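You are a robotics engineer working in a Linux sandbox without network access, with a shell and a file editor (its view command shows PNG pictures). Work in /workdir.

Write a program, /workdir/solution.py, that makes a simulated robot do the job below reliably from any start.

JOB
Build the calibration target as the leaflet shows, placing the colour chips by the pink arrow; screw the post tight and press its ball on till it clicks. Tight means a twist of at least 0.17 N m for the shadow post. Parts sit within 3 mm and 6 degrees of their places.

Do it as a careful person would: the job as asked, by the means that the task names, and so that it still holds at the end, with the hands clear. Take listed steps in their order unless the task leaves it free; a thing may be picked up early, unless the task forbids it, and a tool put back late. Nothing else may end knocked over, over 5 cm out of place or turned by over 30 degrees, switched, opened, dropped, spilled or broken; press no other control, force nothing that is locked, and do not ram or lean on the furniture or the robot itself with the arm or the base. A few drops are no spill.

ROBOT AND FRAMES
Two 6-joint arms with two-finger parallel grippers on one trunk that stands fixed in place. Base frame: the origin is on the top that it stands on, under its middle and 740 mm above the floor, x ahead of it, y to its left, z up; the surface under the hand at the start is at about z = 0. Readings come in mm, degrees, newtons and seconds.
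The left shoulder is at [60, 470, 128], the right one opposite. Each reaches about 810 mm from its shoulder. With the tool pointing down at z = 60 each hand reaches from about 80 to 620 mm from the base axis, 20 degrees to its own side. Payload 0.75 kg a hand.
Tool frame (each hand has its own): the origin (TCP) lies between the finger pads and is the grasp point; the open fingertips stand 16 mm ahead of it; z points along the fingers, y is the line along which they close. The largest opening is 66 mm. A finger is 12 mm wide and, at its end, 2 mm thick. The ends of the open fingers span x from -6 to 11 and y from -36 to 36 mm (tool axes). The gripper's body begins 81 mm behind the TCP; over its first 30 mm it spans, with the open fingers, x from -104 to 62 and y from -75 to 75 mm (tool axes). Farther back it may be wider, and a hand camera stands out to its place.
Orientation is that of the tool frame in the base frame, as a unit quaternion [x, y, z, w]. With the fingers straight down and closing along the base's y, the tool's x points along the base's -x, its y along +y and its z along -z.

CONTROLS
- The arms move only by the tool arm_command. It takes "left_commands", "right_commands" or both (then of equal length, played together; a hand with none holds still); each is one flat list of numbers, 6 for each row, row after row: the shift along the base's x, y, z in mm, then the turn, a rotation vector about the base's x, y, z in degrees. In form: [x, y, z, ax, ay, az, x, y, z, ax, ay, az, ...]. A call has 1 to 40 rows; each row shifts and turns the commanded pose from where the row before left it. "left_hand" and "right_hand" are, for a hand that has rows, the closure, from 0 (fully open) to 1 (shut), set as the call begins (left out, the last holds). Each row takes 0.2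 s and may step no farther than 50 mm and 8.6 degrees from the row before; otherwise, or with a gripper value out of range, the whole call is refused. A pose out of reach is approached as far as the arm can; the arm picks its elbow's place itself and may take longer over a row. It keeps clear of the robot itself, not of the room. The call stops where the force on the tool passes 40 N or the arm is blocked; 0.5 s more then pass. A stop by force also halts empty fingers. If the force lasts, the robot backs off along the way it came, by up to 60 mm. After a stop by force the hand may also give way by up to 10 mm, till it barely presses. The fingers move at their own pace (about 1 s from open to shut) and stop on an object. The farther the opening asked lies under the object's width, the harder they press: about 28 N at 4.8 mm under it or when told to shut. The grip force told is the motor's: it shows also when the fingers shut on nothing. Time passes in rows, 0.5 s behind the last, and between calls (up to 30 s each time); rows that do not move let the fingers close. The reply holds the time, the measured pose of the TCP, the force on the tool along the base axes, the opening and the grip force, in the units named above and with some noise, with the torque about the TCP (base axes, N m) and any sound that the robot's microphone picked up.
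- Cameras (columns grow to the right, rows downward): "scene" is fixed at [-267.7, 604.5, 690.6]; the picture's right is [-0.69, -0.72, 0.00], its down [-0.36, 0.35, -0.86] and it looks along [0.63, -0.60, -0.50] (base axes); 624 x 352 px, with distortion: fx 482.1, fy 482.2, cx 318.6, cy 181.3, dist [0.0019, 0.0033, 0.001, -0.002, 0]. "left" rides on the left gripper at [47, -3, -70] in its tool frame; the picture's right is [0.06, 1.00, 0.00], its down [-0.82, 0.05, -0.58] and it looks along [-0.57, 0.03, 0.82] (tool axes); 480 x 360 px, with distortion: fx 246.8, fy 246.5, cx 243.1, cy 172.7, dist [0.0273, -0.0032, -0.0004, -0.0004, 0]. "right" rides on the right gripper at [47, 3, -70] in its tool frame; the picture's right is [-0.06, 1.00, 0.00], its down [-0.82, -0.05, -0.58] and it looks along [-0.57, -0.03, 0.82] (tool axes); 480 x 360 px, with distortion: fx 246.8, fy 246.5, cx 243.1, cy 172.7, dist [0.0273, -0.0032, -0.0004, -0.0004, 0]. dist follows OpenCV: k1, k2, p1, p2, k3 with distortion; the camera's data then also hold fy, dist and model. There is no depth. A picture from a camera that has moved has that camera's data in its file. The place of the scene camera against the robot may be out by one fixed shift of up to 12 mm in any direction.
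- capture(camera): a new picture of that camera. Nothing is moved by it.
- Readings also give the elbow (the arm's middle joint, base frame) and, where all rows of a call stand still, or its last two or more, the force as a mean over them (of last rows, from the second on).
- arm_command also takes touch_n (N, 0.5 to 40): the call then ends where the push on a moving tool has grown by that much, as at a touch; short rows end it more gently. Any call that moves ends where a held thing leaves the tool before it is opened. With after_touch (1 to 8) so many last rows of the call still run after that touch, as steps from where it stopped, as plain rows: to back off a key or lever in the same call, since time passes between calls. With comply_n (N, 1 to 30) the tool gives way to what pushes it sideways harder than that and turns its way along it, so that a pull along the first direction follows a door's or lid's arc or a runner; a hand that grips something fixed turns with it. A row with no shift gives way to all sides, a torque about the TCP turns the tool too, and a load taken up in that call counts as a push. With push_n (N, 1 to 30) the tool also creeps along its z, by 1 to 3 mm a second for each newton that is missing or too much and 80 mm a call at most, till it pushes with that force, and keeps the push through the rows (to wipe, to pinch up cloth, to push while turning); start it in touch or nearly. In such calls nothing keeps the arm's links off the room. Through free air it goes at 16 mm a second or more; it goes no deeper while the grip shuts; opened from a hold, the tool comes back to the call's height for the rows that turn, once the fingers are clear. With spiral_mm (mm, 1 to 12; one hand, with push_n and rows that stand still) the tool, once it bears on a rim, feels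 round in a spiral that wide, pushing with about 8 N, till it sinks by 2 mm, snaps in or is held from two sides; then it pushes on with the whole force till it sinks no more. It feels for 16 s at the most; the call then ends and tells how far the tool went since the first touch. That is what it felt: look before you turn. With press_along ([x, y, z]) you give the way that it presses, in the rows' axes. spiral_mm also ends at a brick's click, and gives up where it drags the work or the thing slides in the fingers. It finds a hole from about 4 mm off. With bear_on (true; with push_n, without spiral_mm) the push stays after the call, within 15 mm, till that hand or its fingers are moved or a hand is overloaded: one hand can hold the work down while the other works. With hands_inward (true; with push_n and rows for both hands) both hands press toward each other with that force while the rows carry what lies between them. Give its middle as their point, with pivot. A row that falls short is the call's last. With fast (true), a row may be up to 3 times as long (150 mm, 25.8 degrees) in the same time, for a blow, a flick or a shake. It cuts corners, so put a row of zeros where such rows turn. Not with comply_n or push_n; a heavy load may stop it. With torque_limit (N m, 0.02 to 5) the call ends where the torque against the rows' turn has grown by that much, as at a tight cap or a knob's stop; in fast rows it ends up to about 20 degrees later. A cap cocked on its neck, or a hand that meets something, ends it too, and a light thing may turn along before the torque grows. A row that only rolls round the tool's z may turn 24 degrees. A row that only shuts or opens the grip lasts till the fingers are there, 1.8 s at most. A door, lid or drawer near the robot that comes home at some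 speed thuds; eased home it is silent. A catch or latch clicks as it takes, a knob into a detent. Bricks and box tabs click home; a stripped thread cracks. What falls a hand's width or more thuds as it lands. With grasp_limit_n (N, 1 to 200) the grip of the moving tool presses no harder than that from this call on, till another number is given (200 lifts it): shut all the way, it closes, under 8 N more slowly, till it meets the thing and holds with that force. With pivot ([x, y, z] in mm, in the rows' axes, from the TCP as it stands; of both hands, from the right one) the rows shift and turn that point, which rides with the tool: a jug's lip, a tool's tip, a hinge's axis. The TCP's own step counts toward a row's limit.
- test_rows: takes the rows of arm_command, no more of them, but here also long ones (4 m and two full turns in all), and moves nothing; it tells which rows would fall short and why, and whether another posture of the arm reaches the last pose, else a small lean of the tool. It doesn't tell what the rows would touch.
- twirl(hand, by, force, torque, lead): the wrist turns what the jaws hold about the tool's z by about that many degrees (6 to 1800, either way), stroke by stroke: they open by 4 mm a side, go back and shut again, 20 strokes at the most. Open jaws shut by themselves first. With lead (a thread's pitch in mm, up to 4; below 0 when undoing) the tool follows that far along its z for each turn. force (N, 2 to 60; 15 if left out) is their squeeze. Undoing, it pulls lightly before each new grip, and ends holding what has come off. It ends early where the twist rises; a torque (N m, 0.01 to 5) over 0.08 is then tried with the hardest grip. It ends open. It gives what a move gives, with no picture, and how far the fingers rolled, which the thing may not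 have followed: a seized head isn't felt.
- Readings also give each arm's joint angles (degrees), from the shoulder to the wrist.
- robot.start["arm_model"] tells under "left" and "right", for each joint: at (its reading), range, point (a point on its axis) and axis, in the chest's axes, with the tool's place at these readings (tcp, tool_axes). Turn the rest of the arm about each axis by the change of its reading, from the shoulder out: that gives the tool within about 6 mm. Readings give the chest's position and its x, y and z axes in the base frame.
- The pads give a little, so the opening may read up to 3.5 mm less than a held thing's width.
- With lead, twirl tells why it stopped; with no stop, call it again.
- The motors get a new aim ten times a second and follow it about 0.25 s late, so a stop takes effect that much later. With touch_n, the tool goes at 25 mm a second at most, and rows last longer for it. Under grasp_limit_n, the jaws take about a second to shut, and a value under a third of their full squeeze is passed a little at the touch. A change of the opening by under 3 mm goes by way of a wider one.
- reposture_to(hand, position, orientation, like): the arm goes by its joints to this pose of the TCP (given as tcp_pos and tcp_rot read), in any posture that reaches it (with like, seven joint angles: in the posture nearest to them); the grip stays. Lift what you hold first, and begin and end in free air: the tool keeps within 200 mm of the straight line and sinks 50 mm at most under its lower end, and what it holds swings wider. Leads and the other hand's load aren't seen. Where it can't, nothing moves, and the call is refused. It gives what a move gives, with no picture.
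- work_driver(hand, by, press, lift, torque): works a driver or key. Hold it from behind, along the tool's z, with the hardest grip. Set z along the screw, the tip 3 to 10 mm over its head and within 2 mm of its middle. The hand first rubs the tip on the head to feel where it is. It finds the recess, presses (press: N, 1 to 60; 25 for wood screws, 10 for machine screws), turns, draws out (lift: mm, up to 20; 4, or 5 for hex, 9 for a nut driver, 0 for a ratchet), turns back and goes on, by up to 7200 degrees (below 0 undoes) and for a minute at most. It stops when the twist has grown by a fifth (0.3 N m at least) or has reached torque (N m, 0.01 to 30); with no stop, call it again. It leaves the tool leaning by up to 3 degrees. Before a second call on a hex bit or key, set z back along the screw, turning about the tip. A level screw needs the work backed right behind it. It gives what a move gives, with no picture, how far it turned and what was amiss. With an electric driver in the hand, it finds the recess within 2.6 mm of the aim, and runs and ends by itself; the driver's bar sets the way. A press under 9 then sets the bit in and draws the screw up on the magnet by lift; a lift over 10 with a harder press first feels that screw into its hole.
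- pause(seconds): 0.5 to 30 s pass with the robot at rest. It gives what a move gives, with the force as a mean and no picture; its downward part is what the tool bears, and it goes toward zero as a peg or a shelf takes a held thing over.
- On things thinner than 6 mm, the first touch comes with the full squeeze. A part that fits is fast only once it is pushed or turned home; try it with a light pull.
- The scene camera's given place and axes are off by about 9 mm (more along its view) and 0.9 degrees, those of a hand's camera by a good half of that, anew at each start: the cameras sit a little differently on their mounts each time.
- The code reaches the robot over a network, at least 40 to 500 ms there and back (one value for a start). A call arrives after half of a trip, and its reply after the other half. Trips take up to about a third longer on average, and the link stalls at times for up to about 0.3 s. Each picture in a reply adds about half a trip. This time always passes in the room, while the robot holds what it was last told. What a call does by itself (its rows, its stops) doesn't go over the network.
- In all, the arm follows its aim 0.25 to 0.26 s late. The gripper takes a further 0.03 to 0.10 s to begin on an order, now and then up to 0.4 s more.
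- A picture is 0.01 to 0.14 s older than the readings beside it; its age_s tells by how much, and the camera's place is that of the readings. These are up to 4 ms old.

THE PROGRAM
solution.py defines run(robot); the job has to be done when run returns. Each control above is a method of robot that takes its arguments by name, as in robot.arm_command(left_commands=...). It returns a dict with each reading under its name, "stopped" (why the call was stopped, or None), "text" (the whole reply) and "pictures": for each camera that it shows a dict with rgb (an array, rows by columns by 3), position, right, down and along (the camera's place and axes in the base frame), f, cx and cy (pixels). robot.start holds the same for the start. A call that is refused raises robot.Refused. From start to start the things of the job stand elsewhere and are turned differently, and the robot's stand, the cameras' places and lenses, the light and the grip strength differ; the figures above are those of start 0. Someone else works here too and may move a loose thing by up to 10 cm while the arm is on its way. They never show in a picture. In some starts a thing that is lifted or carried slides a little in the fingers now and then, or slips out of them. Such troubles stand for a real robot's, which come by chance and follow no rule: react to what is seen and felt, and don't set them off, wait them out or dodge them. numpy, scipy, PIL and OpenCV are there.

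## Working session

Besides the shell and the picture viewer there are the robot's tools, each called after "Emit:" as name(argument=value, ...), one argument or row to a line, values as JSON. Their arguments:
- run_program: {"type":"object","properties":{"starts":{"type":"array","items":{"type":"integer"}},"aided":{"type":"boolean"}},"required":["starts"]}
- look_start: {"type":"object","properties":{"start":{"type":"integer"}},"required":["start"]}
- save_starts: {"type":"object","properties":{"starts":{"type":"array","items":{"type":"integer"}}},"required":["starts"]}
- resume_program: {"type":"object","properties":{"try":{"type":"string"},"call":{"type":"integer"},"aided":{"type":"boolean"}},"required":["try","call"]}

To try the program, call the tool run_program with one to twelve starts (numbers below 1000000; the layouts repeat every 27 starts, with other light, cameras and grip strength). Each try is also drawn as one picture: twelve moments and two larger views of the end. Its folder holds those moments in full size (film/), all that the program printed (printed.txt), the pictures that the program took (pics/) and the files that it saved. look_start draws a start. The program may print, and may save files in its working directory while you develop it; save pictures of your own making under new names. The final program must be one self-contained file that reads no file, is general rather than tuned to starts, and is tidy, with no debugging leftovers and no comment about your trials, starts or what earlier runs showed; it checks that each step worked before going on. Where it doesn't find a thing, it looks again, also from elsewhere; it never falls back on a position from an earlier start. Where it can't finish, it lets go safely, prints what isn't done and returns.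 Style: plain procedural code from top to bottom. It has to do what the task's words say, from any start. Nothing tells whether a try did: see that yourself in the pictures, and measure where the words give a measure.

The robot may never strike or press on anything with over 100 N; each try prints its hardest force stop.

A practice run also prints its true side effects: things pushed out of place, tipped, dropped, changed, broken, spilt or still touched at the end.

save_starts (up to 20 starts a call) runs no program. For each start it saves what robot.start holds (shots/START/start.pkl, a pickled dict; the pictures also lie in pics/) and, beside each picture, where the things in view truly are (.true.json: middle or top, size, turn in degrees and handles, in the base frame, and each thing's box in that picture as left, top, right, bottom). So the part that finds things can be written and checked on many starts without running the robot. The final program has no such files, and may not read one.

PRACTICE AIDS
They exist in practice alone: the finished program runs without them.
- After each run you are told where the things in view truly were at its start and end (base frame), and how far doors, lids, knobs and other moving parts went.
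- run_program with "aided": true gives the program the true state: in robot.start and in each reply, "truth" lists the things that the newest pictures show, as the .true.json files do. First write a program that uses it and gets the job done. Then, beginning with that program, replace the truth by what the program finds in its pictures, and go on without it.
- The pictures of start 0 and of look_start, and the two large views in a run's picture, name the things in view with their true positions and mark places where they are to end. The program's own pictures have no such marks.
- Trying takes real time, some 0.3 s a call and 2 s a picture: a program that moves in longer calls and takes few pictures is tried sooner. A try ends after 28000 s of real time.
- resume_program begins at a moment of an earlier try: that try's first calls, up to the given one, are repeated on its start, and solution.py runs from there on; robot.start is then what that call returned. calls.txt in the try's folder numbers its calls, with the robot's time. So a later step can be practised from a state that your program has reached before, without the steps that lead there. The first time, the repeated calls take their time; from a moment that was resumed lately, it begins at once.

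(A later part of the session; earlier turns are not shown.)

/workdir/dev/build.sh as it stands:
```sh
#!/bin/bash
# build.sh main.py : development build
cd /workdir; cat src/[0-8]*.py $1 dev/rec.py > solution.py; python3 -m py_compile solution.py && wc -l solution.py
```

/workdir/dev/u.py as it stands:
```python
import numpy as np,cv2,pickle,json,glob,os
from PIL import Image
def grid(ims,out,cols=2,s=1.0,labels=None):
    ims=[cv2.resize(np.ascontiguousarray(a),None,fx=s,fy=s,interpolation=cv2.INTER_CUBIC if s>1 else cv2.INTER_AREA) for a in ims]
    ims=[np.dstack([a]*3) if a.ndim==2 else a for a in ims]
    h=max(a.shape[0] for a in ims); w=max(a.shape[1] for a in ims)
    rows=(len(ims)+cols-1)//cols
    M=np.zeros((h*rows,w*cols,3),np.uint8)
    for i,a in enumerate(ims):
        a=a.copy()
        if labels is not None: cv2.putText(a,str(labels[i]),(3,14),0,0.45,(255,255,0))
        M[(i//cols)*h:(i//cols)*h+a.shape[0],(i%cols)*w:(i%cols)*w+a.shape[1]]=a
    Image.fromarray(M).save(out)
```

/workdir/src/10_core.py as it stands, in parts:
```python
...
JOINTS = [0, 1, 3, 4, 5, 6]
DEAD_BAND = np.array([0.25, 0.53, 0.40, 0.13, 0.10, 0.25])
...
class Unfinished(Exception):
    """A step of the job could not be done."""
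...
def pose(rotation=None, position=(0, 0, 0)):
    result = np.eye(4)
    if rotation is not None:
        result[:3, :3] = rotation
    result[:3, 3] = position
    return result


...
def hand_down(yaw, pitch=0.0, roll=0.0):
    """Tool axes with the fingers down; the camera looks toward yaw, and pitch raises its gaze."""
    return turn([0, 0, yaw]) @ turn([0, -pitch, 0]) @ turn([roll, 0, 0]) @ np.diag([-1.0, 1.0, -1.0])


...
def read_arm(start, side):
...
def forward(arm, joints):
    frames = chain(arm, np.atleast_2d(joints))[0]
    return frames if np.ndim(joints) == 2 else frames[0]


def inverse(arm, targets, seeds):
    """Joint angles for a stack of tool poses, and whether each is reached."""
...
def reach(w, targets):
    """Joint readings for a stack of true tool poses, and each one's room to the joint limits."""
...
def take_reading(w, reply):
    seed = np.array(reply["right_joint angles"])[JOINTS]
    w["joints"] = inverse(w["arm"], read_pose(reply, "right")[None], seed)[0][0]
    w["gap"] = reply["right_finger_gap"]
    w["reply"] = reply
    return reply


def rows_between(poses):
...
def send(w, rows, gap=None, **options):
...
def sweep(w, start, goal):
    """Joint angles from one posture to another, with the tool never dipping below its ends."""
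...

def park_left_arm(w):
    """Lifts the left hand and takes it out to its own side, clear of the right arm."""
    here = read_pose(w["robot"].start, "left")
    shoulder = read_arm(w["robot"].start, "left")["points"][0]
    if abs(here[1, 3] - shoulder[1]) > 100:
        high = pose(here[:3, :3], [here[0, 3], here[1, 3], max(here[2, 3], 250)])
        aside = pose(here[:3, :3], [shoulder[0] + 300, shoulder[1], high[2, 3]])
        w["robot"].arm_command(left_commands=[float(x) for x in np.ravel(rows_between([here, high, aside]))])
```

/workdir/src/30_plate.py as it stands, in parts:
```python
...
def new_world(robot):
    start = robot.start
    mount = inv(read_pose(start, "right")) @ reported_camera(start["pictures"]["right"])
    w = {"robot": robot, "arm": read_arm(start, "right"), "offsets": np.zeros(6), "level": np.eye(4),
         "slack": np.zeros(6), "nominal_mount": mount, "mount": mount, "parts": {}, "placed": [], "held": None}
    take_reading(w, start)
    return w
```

```bash
cd /workdir && cat runs/005_start3/solution.py; cat dev/play.py; python3 -c "
import pickle,numpy as np
L=pickle.load(open('runs/005_start3/log.pkl','rb'))
print(type(L),len(L))
for e in L[:4]:
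    print([type(x) for x in e] if isinstance(e,(tuple,list)) else e.keys())
"
```

```text
import numpy as np, pickle, time
from scipy.spatial.transform import Rotation as Rot
DOWN=np.array([[-1,0,0],[0,1,0],[0,0,-1.]])
def run(robot):
    r=robot.start
    rng=np.random.default_rng(1)
    cmd={'p':np.array(r['right_tcp_pos'],float),'R':Rot.from_quat(r['right_tcp_rot']).as_matrix()}
    log=[dict(kind='start',r=r)]
    def go(p,R,**kw):
        dp=np.array(p,float)-cmd['p']; dr=Rot.from_matrix(R@cmd['R'].T).as_rotvec(degrees=True)
        n=int(max(1,np.ceil(np.linalg.norm(dp)/40),np.ceil(np.linalg.norm(dr)/8)))
        rows=list(np.r_[dp/n,dr/n])*n+[0]*12
        r=robot.arm_command(right_commands=[float(x) for x in rows],**kw)
        cmd['p']=np.array(p,float); cmd['R']=R
        log.append(dict(kind='go',p=cmd['p'],R=R,r=r,kw=kw))
        return r
    def cap(c='right'):
        r=robot.capture(camera=c); log.append(dict(kind='cap',r=r)); return r
    def ori(yaw=0,pitch=0,roll=0):
        return Rot.from_euler('z',yaw,degrees=True).as_matrix()@Rot.from_euler('y',-pitch,degrees=True).as_matrix()@Rot.from_euler('x',roll,degrees=True).as_matrix()@DOWN
    T={t['name']:t for t in r['truth']}
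    P=np.array(T['target plate']['centre'],float); P[2]=22
    along=np.array([-0.57,-0.03,0.82]); 
    def view(yaw,pitch,roll,d,tilt=14):
        R=ori(yaw,pitch,roll)
        a=np.radians(35-tilt)
        ray=R@np.array([-np.sin(a),0,np.cos(a)])
        cam=P-ray*d
        go(cam-R@np.array([47,3,-70.]),R); cap()
    go([P[0]-20,P[1],220],ori())
    for v in [(0,0,0,280),(0,-15,0,260),(0,15,0,260),(0,0,20,260),(0,0,-20,260),(45,0,0,230),(90,0,0,230),(135,0,0,230),(90,-15,0,200),(45,10,0,190),(0,0,0,180),(-45,0,0,200),(-90,0,0,230),(-90,15,0,230),(-45,-15,0,200),(0,0,0,160),(0,25,0,170)]:
        view(*v)
    go([P[0]-20,P[1],120],ori())
    for h in (0.15,0.35,0.55,0.67,0.85,1,0):
        robot_r=go(cmd['p'],cmd['R'],right_hand=h); go(cmd['p'],cmd['R']); cap()
    for ax in range(3):
        for s in [2]*5+[-2]*9+[4]*3:
            d=np.zeros(3); d[ax]=s
            go(cmd['p']+d,cmd['R'])
    cap()
    for ax in range(3):
        for s in [1.5]*2+[-1.5]*4+[3]:
            d=np.zeros(3); d[ax]=s
            go(cmd['p'],Rot.from_rotvec(d,degrees=True).as_matrix()@cmd['R'])
        cap()
    pickle.dump(log,open('log.pkl','wb'))
import sys; sys.path.insert(0,'dev')
from u import *; from vis0 import *; from kin import *; from kcal2 import grav
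np.set_printoptions(precision=2,suppress=True,linewidth=200)
for s in (3,4,10,7):
    L=pickle.load(open(f'runs/005_start{s}/log.pkl','rb'))
    A=Arm(L[0]['r']['arm_model']['right'])
    D=[]
    for e in L:
        if e['kind']!='go': continue
        r=e['r']; q=np.radians(np.array(r['right_joint angles'])[J])
        q=A.ik(np.array(r['right_tcp_pos']),Rot.from_quat(r['right_tcp_rot']).as_matrix(),q)
        Jm=A.fk(q)[2]; Js=Jm.copy(); Js[:3]/=1000
        W=np.r_[r['right_mean force'],r['right_ft_torque']]
        D.append((np.degrees(q),np.degrees(A.ik(e['p'],e['R'],q)-q),inv(Jm)@np.block([[np.eye(3),np.zeros((3,3))],[np.zeros((3,3)),e['R']]]),Js.T@W,grav(A,q),W,Js))
    q,d,Ji,tau,g,W,Js=[np.array(x) for x in zip(*D)]
    def dd(x): return d+np.degrees(Ji@np.r_[x[:3],np.radians(x[3:6])])
    mv=np.diff(q,axis=0,prepend=q[:1])
    # band model only
    def rb(x):
        e=dd(x)-np.sign(mv)*x[6:12]-x[12:18]*g
        return np.r_[e[np.abs(mv)>0.2]/0.1,x[12:18]/0.1]
    r=least_squares(rb,np.zeros(18),loss='soft_l1'); xb=r.x
    print(s,'delta',xb[:6],'b',xb[6:12],'sag',xb[12:18], 'start', L[0]['r']['right_tcp_pos'],L[0]['r']['right_tcp_rot'])
    e=dd(xb)-xb[12:18]*g
    for j in range(6):
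        o=f'   j{j}'
        for sg in (1,-1):
            m=(mv[:,j]*sg>0.2); big=m&(np.abs(mv[:,j])>2); sm=m&~big
            o+=f' | {sg:+d} big {np.median(e[big,j]):.2f}±{e[big,j].std():.2f} small {np.median(e[sm,j]):.2f}±{e[sm,j].std():.2f}'
        if s in (3,4): print(o)
    for name in ('three','pinv','wrist','scaled'):
        def res(x):
            t=(dd(xb)-x[6:12])*x[:6]
            if name=='three': F=np.linalg.solve(Js[:,:3,:3].transpose(0,2,1),t[:,:3,None])[...,0]
            elif name=='wrist': F=np.linalg.solve(Js.transpose(0,2,1),t[...,None])[:,:3,0]
            elif name=='scaled': F=np.clip(np.linalg.solve(Js.transpose(0,2,1),(t*[1,1,1,0,0,0])[...,None])[:,:3,0],-50,50)
            else: F=(np.linalg.pinv(Js[:,:3].transpose(0,2,1))@t[...,None])[...,0]
            return F-W[:,:3]
        r=least_squares(lambda x:np.r_[res(x).ravel(),x*0.01],np.r_[-np.ones(6),np.zeros(6)]); print('   ',name,r.x,res(r.x).std(0))
    print('   torque std',W[:,3:].std(0))
<class 'list'> 134
dict_keys(['kind', 'r'])
dict_keys(['kind', 'p', 'R', 'r', 'kw'])
dict_keys(['kind', 'p', 'R', 'r', 'kw'])
dict_keys(['kind', 'r'])
```

```bash
cd /workdir && head -c 3500 runs/004_start0/printed.txt; python3 -c "
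import pickle
d=pickle.load(open('shots/13/start.pkl','rb'))
print(d['arm_model']['right']); print(d['left_joint angles'])
"
```

```text
['Refused', '_answer', '_n', 'start']
go [400, -188, 260] 2.8028955459594727 [] t: 2.5
left_tcp_pos: [396.1, 468.4, 296.1]
left_tcp_rot: [0.0, 1.0, 0.001, -0.011]
left_force: [-0.8, -1.2, -0.5]
left_mean force: [-0.67, 0.28, -0.53]
left_ft_torque: [-0.02, -0.04, 0.06]
left_finger_gap: 65.9
left_grip_force: 0.2
left_joint angles: [0.3, -2.2, 0.0, 79.5, -0.1, 104.0, 0.3]
left_elbow: [108.2, 469.8, 430.2]
right_tcp_pos: [399.6, -191.8, 253.5]
right_tcp_rot: [0.0, 0.986, -0.005, 0.169]
right_force: [-4.1, -3.9, -3.4]
right_mean force: [-3.09, -3.58, -2.5]
right_ft_torque: [-0.03, 0.09, 0.02]
right_finger_gap: 65.9
right_grip_force: 0.1
right_joint angles: [45.7, 6.3, 0.0, 79.5, -14.4, 81.0, 46.3]
right_elbow: [124.1, -404.1, 420.0]
right joints allow a turn about the tool's z of: [120.0, -220.0]
chest position: [0.1, 0.1, 127.9]
chest axes: [[1.0, 0.0, 0.0], [0.0, 1.0, 0.0], [0.0, 0.0, 1.0]]
cap 1.3464503288269043 dict_keys(['stopped', 'text', 'taken', 'truth', 'pictures']) taken
go [500, -100, 260] 2.142026424407959 [] t: 4.6
left_tcp_pos: [396.1, 468.4, 296.2]
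left_tcp_rot: [0.0, 1.0, 0.001, -0.011]
left_force: [-0.5, 1.1, -0.1]
left_ft_torque: [0.02, -0.02, 0.0]
left_finger_gap: 65.9
left_grip_force: 0.0
left_joint angles: [0.3, -2.2, 0.0, 79.5, -0.1, 104.0, 0.3]
left_elbow: [108.2, 469.8, 430.2]
right_tcp_pos: [491.3, -103.6, 252.0]
right_tcp_rot: [-0.001, 0.985, -0.002, 0.17]
right_force: [-5.2, -4.5, -3.5]
right_ft_torque: [0.06, 0.0, -0.01]
right_finger_gap: 65.9
right_grip_force: 0.1
right_joint angles: [45.2, 43.7, 0.0, 19.2, -14.3, 102.9, 40.0]
right_elbow: [236.0, -292.2, 303.9]
right hand out of reach, approached as far as the arm can: row 4 (row 4: the arm is stretched; short by 8.0 mm and 0.0 degrees)
right joints allow a turn about the tool's z of: [130.0, -210.0]
chest position: [0.1, 0.1, 127.9]
chest axes: [[1.0, 0.0, 0.0], [0.0, 1.0, 0.0], [0.0, 0.0, 1.0]]
cap 1.2847294807434082 dict_keys(['stopped', 'text', 'taken', 'truth', 'pictures']) taken
go [500, -280, 260] 2.7076706886291504 [] t: 7.4
left_tcp_pos: [396.2, 468.3, 296.2]
left_tcp_rot: [0.0, 1.0, 0.001, -0.011]
left_force: [-0.9, -0.9, -0.4]
left_mean force: [-0.49, -0.27, -0.62]
left_ft_torque: [-0.01, -0.07, 0.0]
left_finger_gap: 65.9
left_grip_force: 0.0
left_joint angles: [0.3, -2.2, 0.0, 79.5, -0.1, 104.0, 0.3]
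left_elbow: [108.2, 469.8, 430.2]
right_tcp_pos: [494.8, -283.8, 249.2]
right_tcp_rot: [-0.001, 0.986, -0.004, 0.167]
right_force: [5.7, 4.4, 2.1]
right_mean force: [5.93, 3.1, 2.32]
right_ft_torque: [-0.09, 0.05, -0.07]
right_finger_gap: 65.9
right_grip_force: 0.0
right_joint angles: [26.9, 10.9, 0.0, 74.0, -9.1, 78.2, 27.3]
right_elbow: [163.0, -418.0, 411.0]
right joints allow a turn about the tool's z of: [140.0, -200.0]
chest position: [0.1, 0.1, 127.9]
chest axes: [[1.0, 0.0, 0.0], [0.0, 1.0, 0.0], [0.0, 0.0, 1.0]]
cap 1.891063928604126 dict_keys(['stopped', 'text', 'taken', 'truth', 'pictures']) taken
go [480, -280, 160] 2.0602524280548096 [] t: 9.6
left_tcp_pos: [396.2, 468.3, 296.2]
left_tcp_rot: [0.0, 1.0, 0.001, -0.011]
left_force: [-0.4, 0.5, -0.3]
left_mean force: [-0.82, -0.04, -0.44]
left_ft_torque: [0.01, -0.02, -0.02]
left_finger_gap: 65.9
left_grip_force: 0.0
left_joint angles: [0.3, -2.2, 0.0, 79.5, -0.1, 104.0, 0.3]
left_elbow: [108.2, 469.8, 430.2]
right_tcp_pos: [473.6, -288.5, 150.9]
right_tcp_rot: [0.0, 0.986, -0.003, 0.167]
right_force: [5.2, 2.8, -0.1]
right_mean force: [4.95, 2.43, 0.21]
right_ft_torque: [-0.02, 0.06, 0.03]
rig{'at': [32.43, -5.31, 0.0, 96.69, 0.0, 89.69, 32.13], 'range': [[-175.0, 175.0], [-104.0, 70.0], [0.0, 0.0], [2.0, 178.0], [-175.0, 175.0], [-105.0, 126.0], [-175.0, 175.0]], 'point': [[60.0, -470.0, -48.0], [60.0, -470.0, 0.0], [60.0, -470.0, 0.0], [86.6, -453.1, 304.3], [255.4, -345.9, 299.5], [339.8, -292.3, 297.1], [338.1, -293.3, 192.3]], 'axis': [[0.0, 0.0, 1.0], [-0.5362, 0.8441, 0.0], [0.0, 0.0, 0.0], [-0.5362, 0.8441, 0.0], [0.8438, 0.5361, -0.024], [-0.5362, 0.8441, -0.0001], [-0.0157, -0.0101, -0.9998]], 'slides': [False, False, False, False, False, False, False], 'tcp': [336.7, -294.3, 97.4], 'tool_axes': [[-0.9999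, -0.0043, 0.0149], [-0.0045, 0.9999, -0.01], [-0.0149, -0.01, -0.9998]]}
[63.9, 41.2, 0.0, 28.0, 0.1, 112.2, 63.4]
```

```bash
cd /workdir && cat > dev/rec.py <<'EOF'


# ---- development recorder
import pickle as _pk, time as _tm, traceback as _tb
np.set_printoptions(precision=2,suppress=True,linewidth=200,legacy='1.25')
def _slim(out):
    out=dict(out)
    if out.get('pictures'): out['pictures']={c:{k:v for k,v in p.items() if k!='rgb'} for c,p in out['pictures'].items()}
    return out
_LOG=[]; _NOTES=[]
def note(kind,**kw): _NOTES.append((len(_LOG)-1,kind,_pk.loads(_pk.dumps(kw))))
class _Rec:
    def __init__(s,r):
        s._r=r; s.start=r.start; s.Refused=r.Refused; s.log=_LOG; _LOG.append(('start',{},_slim(r.start)))
    def __getattr__(s,n):
        f=getattr(s._r,n)
        def g(**kw):
            out=f(**kw); s.log.append((n,kw,_slim(out)))
            if out.get('stopped'): print('   [stopped]',len(s.log)-1,n,out['stopped'][:150])
            for line in out.get('text','').split('\n'):
                if 'sound' in line or 'heard' in line or 'out of reach' in line: print('   [text]',len(s.log)-1,line[:200])
            return out
        return g
_run=run
def run(robot):
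    r=_Rec(robot); t=_tm.process_time()
    try: _run(r)
    except Exception: print(_tb.format_exc()[-1500:])
    finally:
        if not hasattr(robot,'replay'): _pk.dump((_LOG,_NOTES),open('log.pkl','wb'))
        print('cpu',round(_tm.process_time()-t,1),'calls',len(r.log)-1)
EOF
python3 - <<'EOF'
import re
s=open('/workdir/src/10_core.py').read()
i=s.index('def park_left_arm')
s=s[:i]+'''def park_left_arm(robot):
    """Takes the left hand out to its own side, clear of the right arm."""
    arm, reply = read_arm(robot.start, "left"), robot.start
    for _ in range(3):
        joints = np.array(reply["left_joint angles"])[JOINTS]
        if abs(joints[0]) < 15:
            return
        path = forward(arm, np.linspace(joints, [0, -5, 80, 0, 105, 0], 20))
        reply = robot.arm_command(left_commands=[float(x) for x in np.ravel(rows_between(path)[:40])])
    raise Unfinished("the left arm does not get out of the way")
'''
open('/workdir/src/10_core.py','w').write(s)
EOF
cat > dev/exp2.py <<'EOF'

def run(robot):
    w=new_world(robot); arm=w['arm']
    park_left_arm(robot)
    rng=np.random.default_rng(0)
    T=pose(hand_down(20),(330,-250,200))
    r=take_reading(w,robot.reposture_to(hand='right',position=[float(x) for x in T[:3,3]],orientation=[float(x) for x in Rotation.from_matrix(T[:3,:3]).as_quat()]))
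    print(r['text'][-400:])
    st={'q':inverse(arm,T[None],w['joints'])[0][0]}
    def go(path,zeros=0,tag=''):
        rows=rows_between(forward(arm,np.array([st['q']]+list(path))))+[np.zeros(6)]*zeros
        send(w,rows); st['q']=np.array(path[-1]); note('go',tag=tag,cmd=st['q'],q=w['joints'],t=w['reply']['t'])
    def pause(s,tag=''):
        take_reading(w,robot.pause(seconds=s)); note('pause',tag=tag,cmd=st['q'],q=w['joints'],t=w['reply']['t'])
    pause(1,'first')
    for P,yaw,pitch in (((360,-190,120),0,0),((450,0,140),50,25),((200,-330,130),100,0)):
        goal=reach(w,pose(hand_down(yaw,pitch),P)[None])[0][0]
        go(sweep(w,st['q'],goal),0,'big')
        for s in (0.5,0.5,1,3): pause(s,'creep')
        for step in [0.15]*10+[-0.15]*14:
            go([st['q']+step],0,'ramp')
        pause(2,'creep')
        for k in range(12):
            go([st['q']+rng.normal(0,1,6)*rng.choice([0.5,1.5])],0,'rand'); pause(0.5,'creep')
        for k in range(4):
            c=st['q']+rng.normal(0,1,6)
            go([c+DEAD_BAND*a for a in (1.6,1.6,-1.4,-1.4,1.2,1.2,-1.1,-1.1,1.0,1.0,-.9,-.9,.8,.8,-.7,-.7,.6,.6,0)],0,'dither')
EOF
dev/build.sh dev/exp2.py
```

```text
699 solution.py
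```

Emit:
run_program(
  starts=[13,5],
)

```text
start 13: the program ran to its end; ended at 228 s after 177 calls; force stops 0; side effects: none; picture: runs/007_start13/film.png
truly, at the start (base frame, mm): target plate middle [394.0, -194.0, 30.0], turned 136.0 degrees; black target ring middle [135.0, -171.0, 7.0], turned 145.0 degrees; grey target ring middle [203.0, -247.0, 14.0], turned 140.0 degrees; white target ring middle [452.0, -413.0, 17.0], turned -96.0 degrees; red colour chip middle [488.0, -25.0, 19.0], turned -92.0 degrees; orange colour chip middle [355.0, -7.0, 19.0], turned 82.0 degrees; yellow colour chip middle [257.0, 110.0, 9.0], turned -130.0 degrees; green colour chip middle [430.0, -47.0, 19.0], turned -70.0 degrees; blue colour chip middle [350.0, -47.0, 19.0], turned -96.0 degrees; purple colour chip middle [270.0, -47.0, 19.0], turned -79.0 degrees; shadow post middle [493.0, -488.0, 42.0], turned -156.0 degrees; post ball middle [254.0, -458.0, 20.0], turned -18.0 degrees; target kit board middle [360.0, -232.0, 8.0], turned -90.0 degrees; orange t-shirt middle [480.0, 189.0, 39.0], its own corners (two of the hem, then the upper outer ends) [[475.0, 108.0, 6.0], [457.0, 184.0, 5.0], [578.0, 206.0, 5.0], [407.0, 128.0, 7.0]], the middle of its top edge [533.0, 281.0, 6.0], 17% lying open; leaflet middle [630.0, -188.0, 133.0], turned -90.0 degrees; laundry basket middle [490.0, 288.0, 38.0], turned -180.0 degrees
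truly, at the end (base frame, mm): target plate middle [394.0, -194.0, 30.0], turned 136.0 degrees; black target ring middle [135.0, -171.0, 7.0], turned 145.0 degrees; grey target ring middle [203.0, -247.0, 14.0], turned 140.0 degrees; white target ring middle [452.0, -413.0, 17.0], turned -96.0 degrees; red colour chip middle [488.0, -25.0, 19.0], turned -92.0 degrees; orange colour chip middle [355.0, -7.0, 19.0], turned 82.0 degrees; yellow colour chip middle [257.0, 110.0, 9.0], turned -130.0 degrees; green colour chip middle [430.0, -47.0, 19.0], turned -70.0 degrees; blue colour chip middle [350.0, -47.0, 19.0], turned -96.0 degrees; purple colour chip middle [270.0, -47.0, 19.0], turned -79.0 degrees; shadow post middle [493.0, -488.0, 42.0], turned -156.0 degrees; post ball middle [254.0, -458.0, 20.0], turned -18.0 degrees; target kit board middle [360.0, -232.0, 8.0], turned -90.0 degrees; blue t-shirt middle [508.0, 408.0, 39.0], its own corners (two of the hem, then the upper outer ends) [[569.0, 434.0, 5.0], [518.0, 386.0, 5.0], [401.0, 419.0, 5.0], [484.0, 448.0, 5.0]], the middle of its top edge [492.0, 429.0, 82.0], 17% lying open; laundry basket middle [490.0, 288.0, 38.0], turned -180.0 degrees; orange t-shirt middle [480.0, 189.0, 39.0], its own corners (two of the hem, then the upper outer ends) [[475.0, 108.0, 6.0], [457.0, 184.0, 5.0], [578.0, 206.0, 5.0], [407.0, 128.0, 7.0]], the middle of its top edge [533.0, 281.0, 6.0], 17% lying open
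, 431.2]
right_tcp_pos: [330.1, -251.4, 198.6]
right_tcp_rot: [-0.169, 0.986, -0.001, -0.001]
right_force: [0.0, -0.8, 1.7]
right_ft_torque: [0.01, 0.06, -0.05]
right_finger_gap: 65.9
right_grip_force: 0.0
right_joint angles: [39.0, -1.8, 0.0, 97.8, 0.0, 84.3, 19.6]
right_elbow: [98.9, -438.1, 430.2]
chest position: [-0.0, 0.1, 128.0]
chest axes: [[1.0, 0.0, 0.0], [0.0, 1.0, 0.0], [0.0, 0.0, 1.0]]
cpu 0.5 calls 177

start 5: the program ran to its end; ended at 296 s after 177 calls; force stops 0; side effects: none; picture: runs/007_start5/film.png
truly, at the start (base frame, mm): target plate middle [360.0, -187.0, 30.0], turned -90.0 degrees; black target ring middle [204.0, -228.0, 13.0], turned 69.0 degrees; grey target ring middle [107.0, -327.0, 7.0], turned 121.0 degrees; white target ring middle [471.0, -383.0, 17.0], turned -19.0 degrees; red colour chip middle [411.0, 36.0, 19.0], turned 73.0 degrees; orange colour chip middle [329.0, 5.0, 19.0], turned 140.0 degrees; yellow colour chip middle [243.0, 45.0, 19.0], turned 150.0 degrees; green colour chip middle [430.0, -47.0, 19.0], turned -70.0 degrees; blue colour chip middle [350.0, -47.0, 19.0], turned -96.0 degrees; purple colour chip middle [216.0, -32.0, 19.0], turned -17.0 degrees; shadow post middle [386.0, -335.0, 42.0], turned 11.0 degrees; post ball middle [186.0, -122.0, 10.0], turned 116.0 degrees; orange t-shirt middle [480.0, 189.0, 39.0], its own corners (two of the hem, then the upper outer ends) [[475.0, 108.0, 6.0], [457.0, 184.0, 5.0], [578.0, 205.0, 5.0], [407.0, 128.0, 7.0]], the middle of its top edge [533.0, 281.0, 6.0], 17% lying open; target kit board middle [360.0, -232.0, 8.0], turned -90.0 degrees; leaflet middle [629.0, -225.0, 133.0], turned -89.0 degrees; laundry basket middle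 [490.0, 287.0, 38.0], turned -180.0 degrees
truly, at the end (base frame, mm): target plate middle [360.0, -187.0, 30.0], turned -90.0 degrees; black target ring middle [204.0, -228.0, 13.0], turned 69.0 degrees; grey target ring middle [107.0, -327.0, 7.0], turned 121.0 degrees; white target ring middle [471.0, -383.0, 17.0], turned -19.0 degrees; red colour chip middle [411.0, 36.0, 19.0], turned 73.0 degrees; orange colour chip middle [329.0, 5.0, 19.0], turned 140.0 degrees; yellow colour chip middle [243.0, 45.0, 19.0], turned 150.0 degrees; green colour chip middle [430.0, -47.0, 19.0], turned -70.0 degrees; blue colour chip middle [350.0, -47.0, 19.0], turned -96.0 degrees; purple colour chip middle [216.0, -32.0, 19.0], turned -17.0 degrees; shadow post middle [386.0, -335.0, 42.0], turned 11.0 degrees; post ball middle [186.0, -122.0, 10.0], turned 116.0 degrees; target kit board middle [360.0, -232.0, 8.0], turned -90.0 degrees; blue t-shirt middle [508.0, 408.0, 39.0], its own corners (two of the hem, then the upper outer ends) [[569.0, 433.0, 5.0], [518.0, 386.0, 5.0], [401.0, 419.0, 5.0], [484.0, 448.0, 5.0]], the middle of its top edge [492.0, 428.0, 82.0], 17% lying open; laundry basket middle [490.0, 287.0, 38.0], turned -180.0 degrees; orange t-shirt middle [480.0, 189.0, 39.0], its own corners (two of the hem, then the upper outer ends) [[475.0, 108.0, 6.0], [457.0, 184.0, 5.0], [578.0, 205.0, 5.0], [407.0, 128.0, 7.0]], the middle of its top edge [533.0, 281.0, 6.0], 17% lying open
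, 431.2]
right_tcp_pos: [330.9, -251.6, 198.5]
right_tcp_rot: [-0.174, 0.985, -0.003, -0.005]
right_force: [0.5, 0.4, 1.9]
right_ft_torque: [-0.04, 0.03, 0.03]
right_finger_gap: 65.9
right_grip_force: 0.2
right_joint angles: [38.9, -1.5, 0.0, 97.5, 0.0, 84.7, 18.7]
right_elbow: [100.0, -436.9, 428.8]
chest position: [0.1, -0.3, 128.0]
chest axes: [[1.0, 0.0, 0.0], [0.0, 1.0, 0.0], [0.0, 0.0, 1.0]]
cpu 0.6 calls 177
```

```bash
cd /workdir && cat > dev/m1.py <<'EOF'
import pickle,numpy as np,sys
np.set_printoptions(precision=2,suppress=True,linewidth=200)
L,N=pickle.load(open(sys.argv[1]+'/log.pkl','rb'))
prev=None
for i,k,d in N[:int(sys.argv[2])]:
    print(i,d['tag'][:6].ljust(6),round(d['t'],1),'defl',d['cmd']-d['q'],'moved',d['q']-prev if prev is not None else '')
    prev=d['q']
EOF
python3 dev/m1.py runs/007_start13 60
```

```text
Traceback (most recent call last):
  File "/workdir/dev/m1.py", line 3, in <module>
    L,N=pickle.load(open(sys.argv[1]+'/log.pkl','rb'))
                    ~~~~^^^^^^^^^^^^^^^^^^^^^^^^^^^^^
FileNotFoundError: [Errno 2] No such file or directory: 'runs/007_start13/log.pkl'
```

```bash
cd /workdir && sed -i "s/if not hasattr(robot,'replay'): _pk.dump/_pk.dump/" dev/rec.py && dev/build.sh dev/exp2.py
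```

```text
699 solution.py
```

Emit:
run_program(
  starts=[13],
)

```text
start 13: the program ran to its end; ended at 229 s after 177 calls; force stops 0; side effects: none; picture: runs/008_start13/film.png
truly, at the start (base frame, mm): target plate middle [394.0, -194.0, 30.0], turned 136.0 degrees; black target ring middle [135.0, -171.0, 7.0], turned 145.0 degrees; grey target ring middle [203.0, -247.0, 14.0], turned 140.0 degrees; white target ring middle [452.0, -413.0, 17.0], turned -96.0 degrees; red colour chip middle [488.0, -25.0, 19.0], turned -92.0 degrees; orange colour chip middle [355.0, -7.0, 19.0], turned 82.0 degrees; yellow colour chip middle [257.0, 110.0, 9.0], turned -130.0 degrees; green colour chip middle [430.0, -47.0, 19.0], turned -70.0 degrees; blue colour chip middle [350.0, -47.0, 19.0], turned -96.0 degrees; purple colour chip middle [270.0, -47.0, 19.0], turned -79.0 degrees; shadow post middle [493.0, -488.0, 42.0], turned -156.0 degrees; post ball middle [254.0, -458.0, 20.0], turned -18.0 degrees; target kit board middle [360.0, -232.0, 8.0], turned -90.0 degrees; orange t-shirt middle [480.0, 189.0, 39.0], its own corners (two of the hem, then the upper outer ends) [[475.0, 108.0, 6.0], [457.0, 184.0, 5.0], [578.0, 206.0, 5.0], [407.0, 128.0, 7.0]], the middle of its top edge [533.0, 281.0, 6.0], 17% lying open; leaflet middle [630.0, -188.0, 133.0], turned -90.0 degrees; laundry basket middle [490.0, 288.0, 38.0], turned -180.0 degrees
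truly, at the end (base frame, mm): target plate middle [394.0, -194.0, 30.0], turned 136.0 degrees; black target ring middle [135.0, -171.0, 7.0], turned 145.0 degrees; grey target ring middle [203.0, -247.0, 14.0], turned 140.0 degrees; white target ring middle [452.0, -413.0, 17.0], turned -96.0 degrees; red colour chip middle [488.0, -25.0, 19.0], turned -92.0 degrees; orange colour chip middle [355.0, -7.0, 19.0], turned 82.0 degrees; yellow colour chip middle [257.0, 110.0, 9.0], turned -130.0 degrees; green colour chip middle [430.0, -47.0, 19.0], turned -70.0 degrees; blue colour chip middle [350.0, -47.0, 19.0], turned -96.0 degrees; purple colour chip middle [270.0, -47.0, 19.0], turned -79.0 degrees; shadow post middle [493.0, -488.0, 42.0], turned -156.0 degrees; post ball middle [254.0, -458.0, 20.0], turned -18.0 degrees; target kit board middle [360.0, -232.0, 8.0], turned -90.0 degrees; blue t-shirt middle [508.0, 408.0, 39.0], its own corners (two of the hem, then the upper outer ends) [[569.0, 434.0, 5.0], [518.0, 386.0, 5.0], [401.0, 419.0, 5.0], [484.0, 448.0, 5.0]], the middle of its top edge [492.0, 429.0, 82.0], 17% lying open; laundry basket middle [490.0, 288.0, 38.0], turned -180.0 degrees; orange t-shirt middle [480.0, 189.0, 39.0], its own corners (two of the hem, then the upper outer ends) [[475.0, 108.0, 6.0], [457.0, 184.0, 5.0], [578.0, 206.0, 5.0], [407.0, 128.0, 7.0]], the middle of its top edge [533.0, 281.0, 6.0], 17% lying open
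 431.2]
right_tcp_pos: [330.9, -252.0, 198.6]
right_tcp_rot: [-0.167, 0.986, -0.001, -0.004]
right_force: [0.0, -0.7, 1.7]
right_ft_torque: [-0.04, 0.03, -0.05]
right_finger_gap: 65.9
right_grip_force: 0.0
right_joint angles: [38.7, -1.6, 0.0, 97.6, 0.2, 84.5, 19.4]
right_elbow: [99.9, -438.1, 430.2]
chest position: [-0.0, 0.1, 128.0]
chest axes: [[1.0, 0.0, 0.0], [0.0, 1.0, 0.0], [0.0, 0.0, 1.0]]
cpu 0.6 calls 177
```

```bash
cd /workdir && python3 dev/m1.py runs/008_start13 62
```

```text
3 first  7.1 defl [ 0.4  -0.23 -0.1  -0.12 -0.13 -0.25] moved 
4 big    8.3 defl [ 0.62 -0.28 -1.34 -0.1   0.15  0.88] moved [  3.63  14.51  -1.9   -0.01 -11.62  22.71]
5 creep  9.5 defl [ 0.66 -0.38 -1.27 -0.19  0.26  0.83] moved [-0.04  0.1  -0.07  0.09 -0.11  0.05]
6 creep  10.6 defl [ 0.64 -0.42 -1.18 -0.19  0.21  0.81] moved [ 0.02  0.04 -0.09  0.    0.06  0.02]
7 creep  12.2 defl [ 0.59 -0.41 -1.14 -0.11  0.25  0.73] moved [ 0.05 -0.   -0.04 -0.08 -0.04  0.07]
8 creep  15.8 defl [ 0.6  -0.47 -1.07 -0.2   0.31  0.78] moved [-0.02  0.05 -0.08  0.09 -0.05 -0.04]
9 ramp   16.6 defl [ 0.27 -0.46 -0.77  0.13 -0.02  0.39] moved [ 0.48  0.15 -0.14 -0.18  0.47  0.53]
10 ramp   17.5 defl [ 0.39 -0.31 -0.71  0.02  0.29  0.36] moved [ 0.04 -0.    0.08  0.26 -0.15  0.19]
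11 ramp   18.3 defl [ 0.34 -0.21 -0.59 -0.01  0.51  0.37] moved [ 0.2   0.05  0.03  0.18 -0.08  0.14]
12 ramp   19.1 defl [ 0.26 -0.34 -0.37  0.07  0.31  0.31] moved [ 0.23  0.28 -0.07  0.07  0.36  0.21]
13 ramp   20.0 defl [ 0.21 -0.26 -0.29  0.22  0.27  0.26] moved [ 0.2   0.07  0.07 -0.    0.18  0.2 ]
14 ramp   20.8 defl [ 0.28 -0.37 -0.22 -0.04  0.2   0.34] moved [0.08 0.27 0.08 0.41 0.23 0.07]
15 ramp   21.6 defl [ 0.3  -0.41 -0.06  0.19  0.12  0.34] moved [ 0.13  0.19 -0.02 -0.09  0.23  0.16]
16 ramp   22.5 defl [ 0.21 -0.31 -0.04  0.25  0.19  0.38] moved [0.25 0.04 0.13 0.09 0.07 0.1 ]
17 ramp   23.3 defl [ 0.29 -0.4  -0.04  0.06  0.09  0.35] moved [0.07 0.24 0.15 0.34 0.26 0.19]
18 ramp   24.1 defl [ 0.3  -0.39 -0.05  0.21  0.06  0.36] moved [0.14 0.14 0.17 0.   0.17 0.13]
19 ramp   25.1 defl [ 0.14 -0.54 -0.25  0.06 -0.2   0.31] moved [ 0.01  0.    0.04 -0.01  0.11 -0.1 ]
20 ramp   25.9 defl [ 0.   -0.66 -0.46 -0.09 -0.16  0.06] moved [-0.01 -0.03  0.06  0.01 -0.19  0.1 ]
21 ramp   26.7 defl [-0.18 -0.81 -0.64  0.09  0.05 -0.1 ] moved [ 0.03  0.    0.03 -0.33 -0.37  0.02]
22 ramp   27.6 defl [-0.32 -0.91 -0.82  0.11 -0.12 -0.19] moved [-0.01 -0.05  0.03 -0.17  0.02 -0.07]
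23 ramp   28.4 defl [-0.47 -1.08 -0.93  0.04 -0.05 -0.36] moved [ 0.    0.02 -0.05 -0.08 -0.22  0.02]
24 ramp   29.4 defl [-0.39 -1.22 -0.77 -0.09 -0.19 -0.29] moved [-0.22 -0.01 -0.31 -0.01 -0.   -0.22]
25 ramp   30.3 defl [-0.34 -1.4  -0.91 -0.15 -0.08 -0.15] moved [-0.2   0.03 -0.01 -0.1  -0.26 -0.29]
26 ramp   31.1 defl [-0.36 -1.47 -0.88 -0.14  0.16 -0.34] moved [-0.13 -0.08 -0.18 -0.16 -0.4   0.04]
27 ramp   31.9 defl [-0.29 -1.66 -0.64 -0.19 -0.25 -0.3 ] moved [-0.22  0.04 -0.39 -0.1   0.27 -0.19]
28 ramp   32.7 defl [-0.39 -1.71 -0.74 -0.1  -0.14 -0.47] moved [-0.05 -0.1  -0.06 -0.24 -0.26  0.03]
29 ramp   33.5 defl [-0.6  -1.61 -0.94  0.16 -0.08 -0.7 ] moved [ 0.06 -0.25  0.05 -0.41 -0.21  0.07]
30 ramp   34.4 defl [-0.31 -1.67 -0.81  0.02 -0.11 -0.41] moved [-0.44 -0.1  -0.27 -0.   -0.12 -0.44]
31 ramp   35.2 defl [-0.15 -1.68 -0.95 -0.05  0.   -0.16] moved [-0.31 -0.14 -0.01 -0.08 -0.26 -0.39]
32 ramp   36.3 defl [-0.35 -1.79 -0.74  0.12 -0.22 -0.46] moved [ 0.05 -0.04 -0.37 -0.32  0.07  0.15]
33 creep  38.9 defl [-0.15 -1.71 -0.68 -0.05 -0.19 -0.09] moved [-0.21 -0.08 -0.05  0.17 -0.03 -0.37]
34 rand   39.7 defl [-0.04 -1.57 -0.15  0.15 -0.01  0.25] moved [ 0.08 -0.34  0.43 -0.05 -0.98  0.21]
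35 creep  40.9 defl [-0.03 -1.55 -0.19  0.15 -0.    0.25] moved [-0.   -0.03  0.04 -0.   -0.01 -0.  ]
36 rand   41.7 defl [ 0.29 -1.66 -1.27 -0.05  0.3  -0.31] moved [ 1.1  -0.94 -0.82 -0.73 -0.24 -2.93]
37 creep  42.8 defl [ 0.28 -1.6  -1.19  0.03  0.25 -0.34] moved [ 0.01 -0.06 -0.07 -0.08  0.05  0.03]
38 rand   43.7 defl [ 0.18 -1.93 -0.71 -0.13 -0.23 -0.03] moved [-0.01 -0.29 -0.85 -0.11  0.32 -0.11]
39 creep  44.8 defl [ 0.18 -1.89 -0.6  -0.14 -0.22  0.09] moved [-0.   -0.04 -0.11  0.01 -0.01 -0.12]
40 rand   45.6 defl [ 0.09 -1.18 -0.94  0.11  0.29  0.09] moved [ 0.03 -0.02 -0.   -0.08 -0.06  0.05]
41 creep  46.7 defl [ 0.06 -1.19 -0.65  0.05 -0.4  -0.03] moved [ 0.03  0.01 -0.29  0.06  0.69  0.12]
42 rand   47.6 defl [-0.25 -1.4  -1.35  0.07  0.09 -0.25] moved [-0.81 -1.17  0.01  0.32 -2.   -0.09]
43 creep  48.7 defl [-0.26 -1.38 -1.22 -0.02  0.02 -0.35] moved [ 0.01 -0.02 -0.12  0.08  0.07  0.1 ]
44 rand   49.5 defl [ 0.06 -1.21 -1.11  0.06  0.07  0.21] moved [-0.05 -0.06  0.06 -0.41 -0.11 -0.16]
45 creep  50.6 defl [ 0.06 -1.22 -1.03  0.06  0.    0.21] moved [ 0.    0.01 -0.08  0.    0.06 -0.  ]
46 rand   51.4 defl [ 0.56 -1.43 -0.35 -0.02  0.24  0.19] moved [ 0.25 -0.42  0.08  0.75  0.15  0.15]
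47 creep  52.5 defl [ 0.54 -1.38 -0.43 -0.02  0.26  0.17] moved [ 0.02 -0.05  0.07 -0.   -0.02  0.02]
48 rand   53.4 defl [ 0.1  -0.26 -0.27  0.16  0.28 -0.63] moved [ 2.62  1.82  2.54  1.79  0.52 -1.01]
49 creep  54.5 defl [ 0.06 -0.16 -0.66  0.16  0.57 -0.66] moved [ 0.04 -0.11  0.39  0.   -0.29  0.04]
50 rand   55.3 defl [ 0.06 -0.18 -1.54  0.02  0.56  0.38] moved [-0.    1.01 -1.06  0.74  0.65  0.  ]
51 creep  56.4 defl [ 0.05 -0.21 -1.46  0.02  0.51  0.37] moved [ 0.01  0.03 -0.08 -0.    0.05  0.01]
52 rand   57.5 defl [-0.3  -0.56 -0.83  0.27 -0.1   0.1 ] moved [ 0.02  0.14 -1.22  0.62  0.36  0.43]
53 creep  58.6 defl [-0.28 -0.51 -0.85  0.25  0.19  0.13] moved [-0.02 -0.05  0.02  0.02 -0.29 -0.03]
54 rand   59.4 defl [-0.36 -0.42 -0.15  0.04 -0.01  0.27] moved [-0.31  2.28  1.28  1.16 -3.1  -0.06]
55 creep  60.5 defl [-0.32 -0.49 -0.12  0.04  0.04  0.19] moved [-0.04  0.07 -0.03 -0.   -0.05  0.08]
56 rand   61.4 defl [ 0.19 -1.41 -0.02  0.03  0.    0.28] moved [ 1.   -0.01  2.63 -1.97 -0.96  1.32]
57 creep  62.5 defl [ 0.22 -1.37 -0.17  0.03  0.1   0.32] moved [-0.04 -0.05  0.15  0.   -0.1  -0.04]
58 dither 67.1 defl [ 0.03 -0.95 -0.61  0.07 -0.07 -0.11] moved [ 0.24  1.59  0.63 -0.67 -0.2  -0.67]
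59 dither 71.5 defl [ 0.02 -0.96 -0.67 -0.07  0.1   0.03] moved [-1.26  0.64  0.64  1.44 -0.93  1.55]
60 dither 76.0 defl [ 0.03 -0.71 -0.85  0.01  0.07  0.11] moved [-0.3   1.33 -0.26 -0.82  0.28  0.95]
61 dither 80.4 defl [ 0.08 -0.91 -0.51  0.07 -0.08 -0.22] moved [ 0.11 -0.39 -1.68 -1.46  0.66  1.32]
62 big    82.6 defl [ 0.26  0.09 -2.27 -0.03  0.42 -0.74] moved [  4.82  17.87 -38.76  -0.24  -4.84 -42.49]
63 creep  83.7 defl [ 0.2  -0.03 -1.99  0.16  0.31 -0.85] moved [ 0.06  0.11 -0.28 -0.19  0.11  0.11]
64 creep  84.8 defl [ 0.25  0.02 -2.1   0.06  0.51 -0.67] moved [-0.05 -0.04  0.11  0.1  -0.21 -0.18]
```

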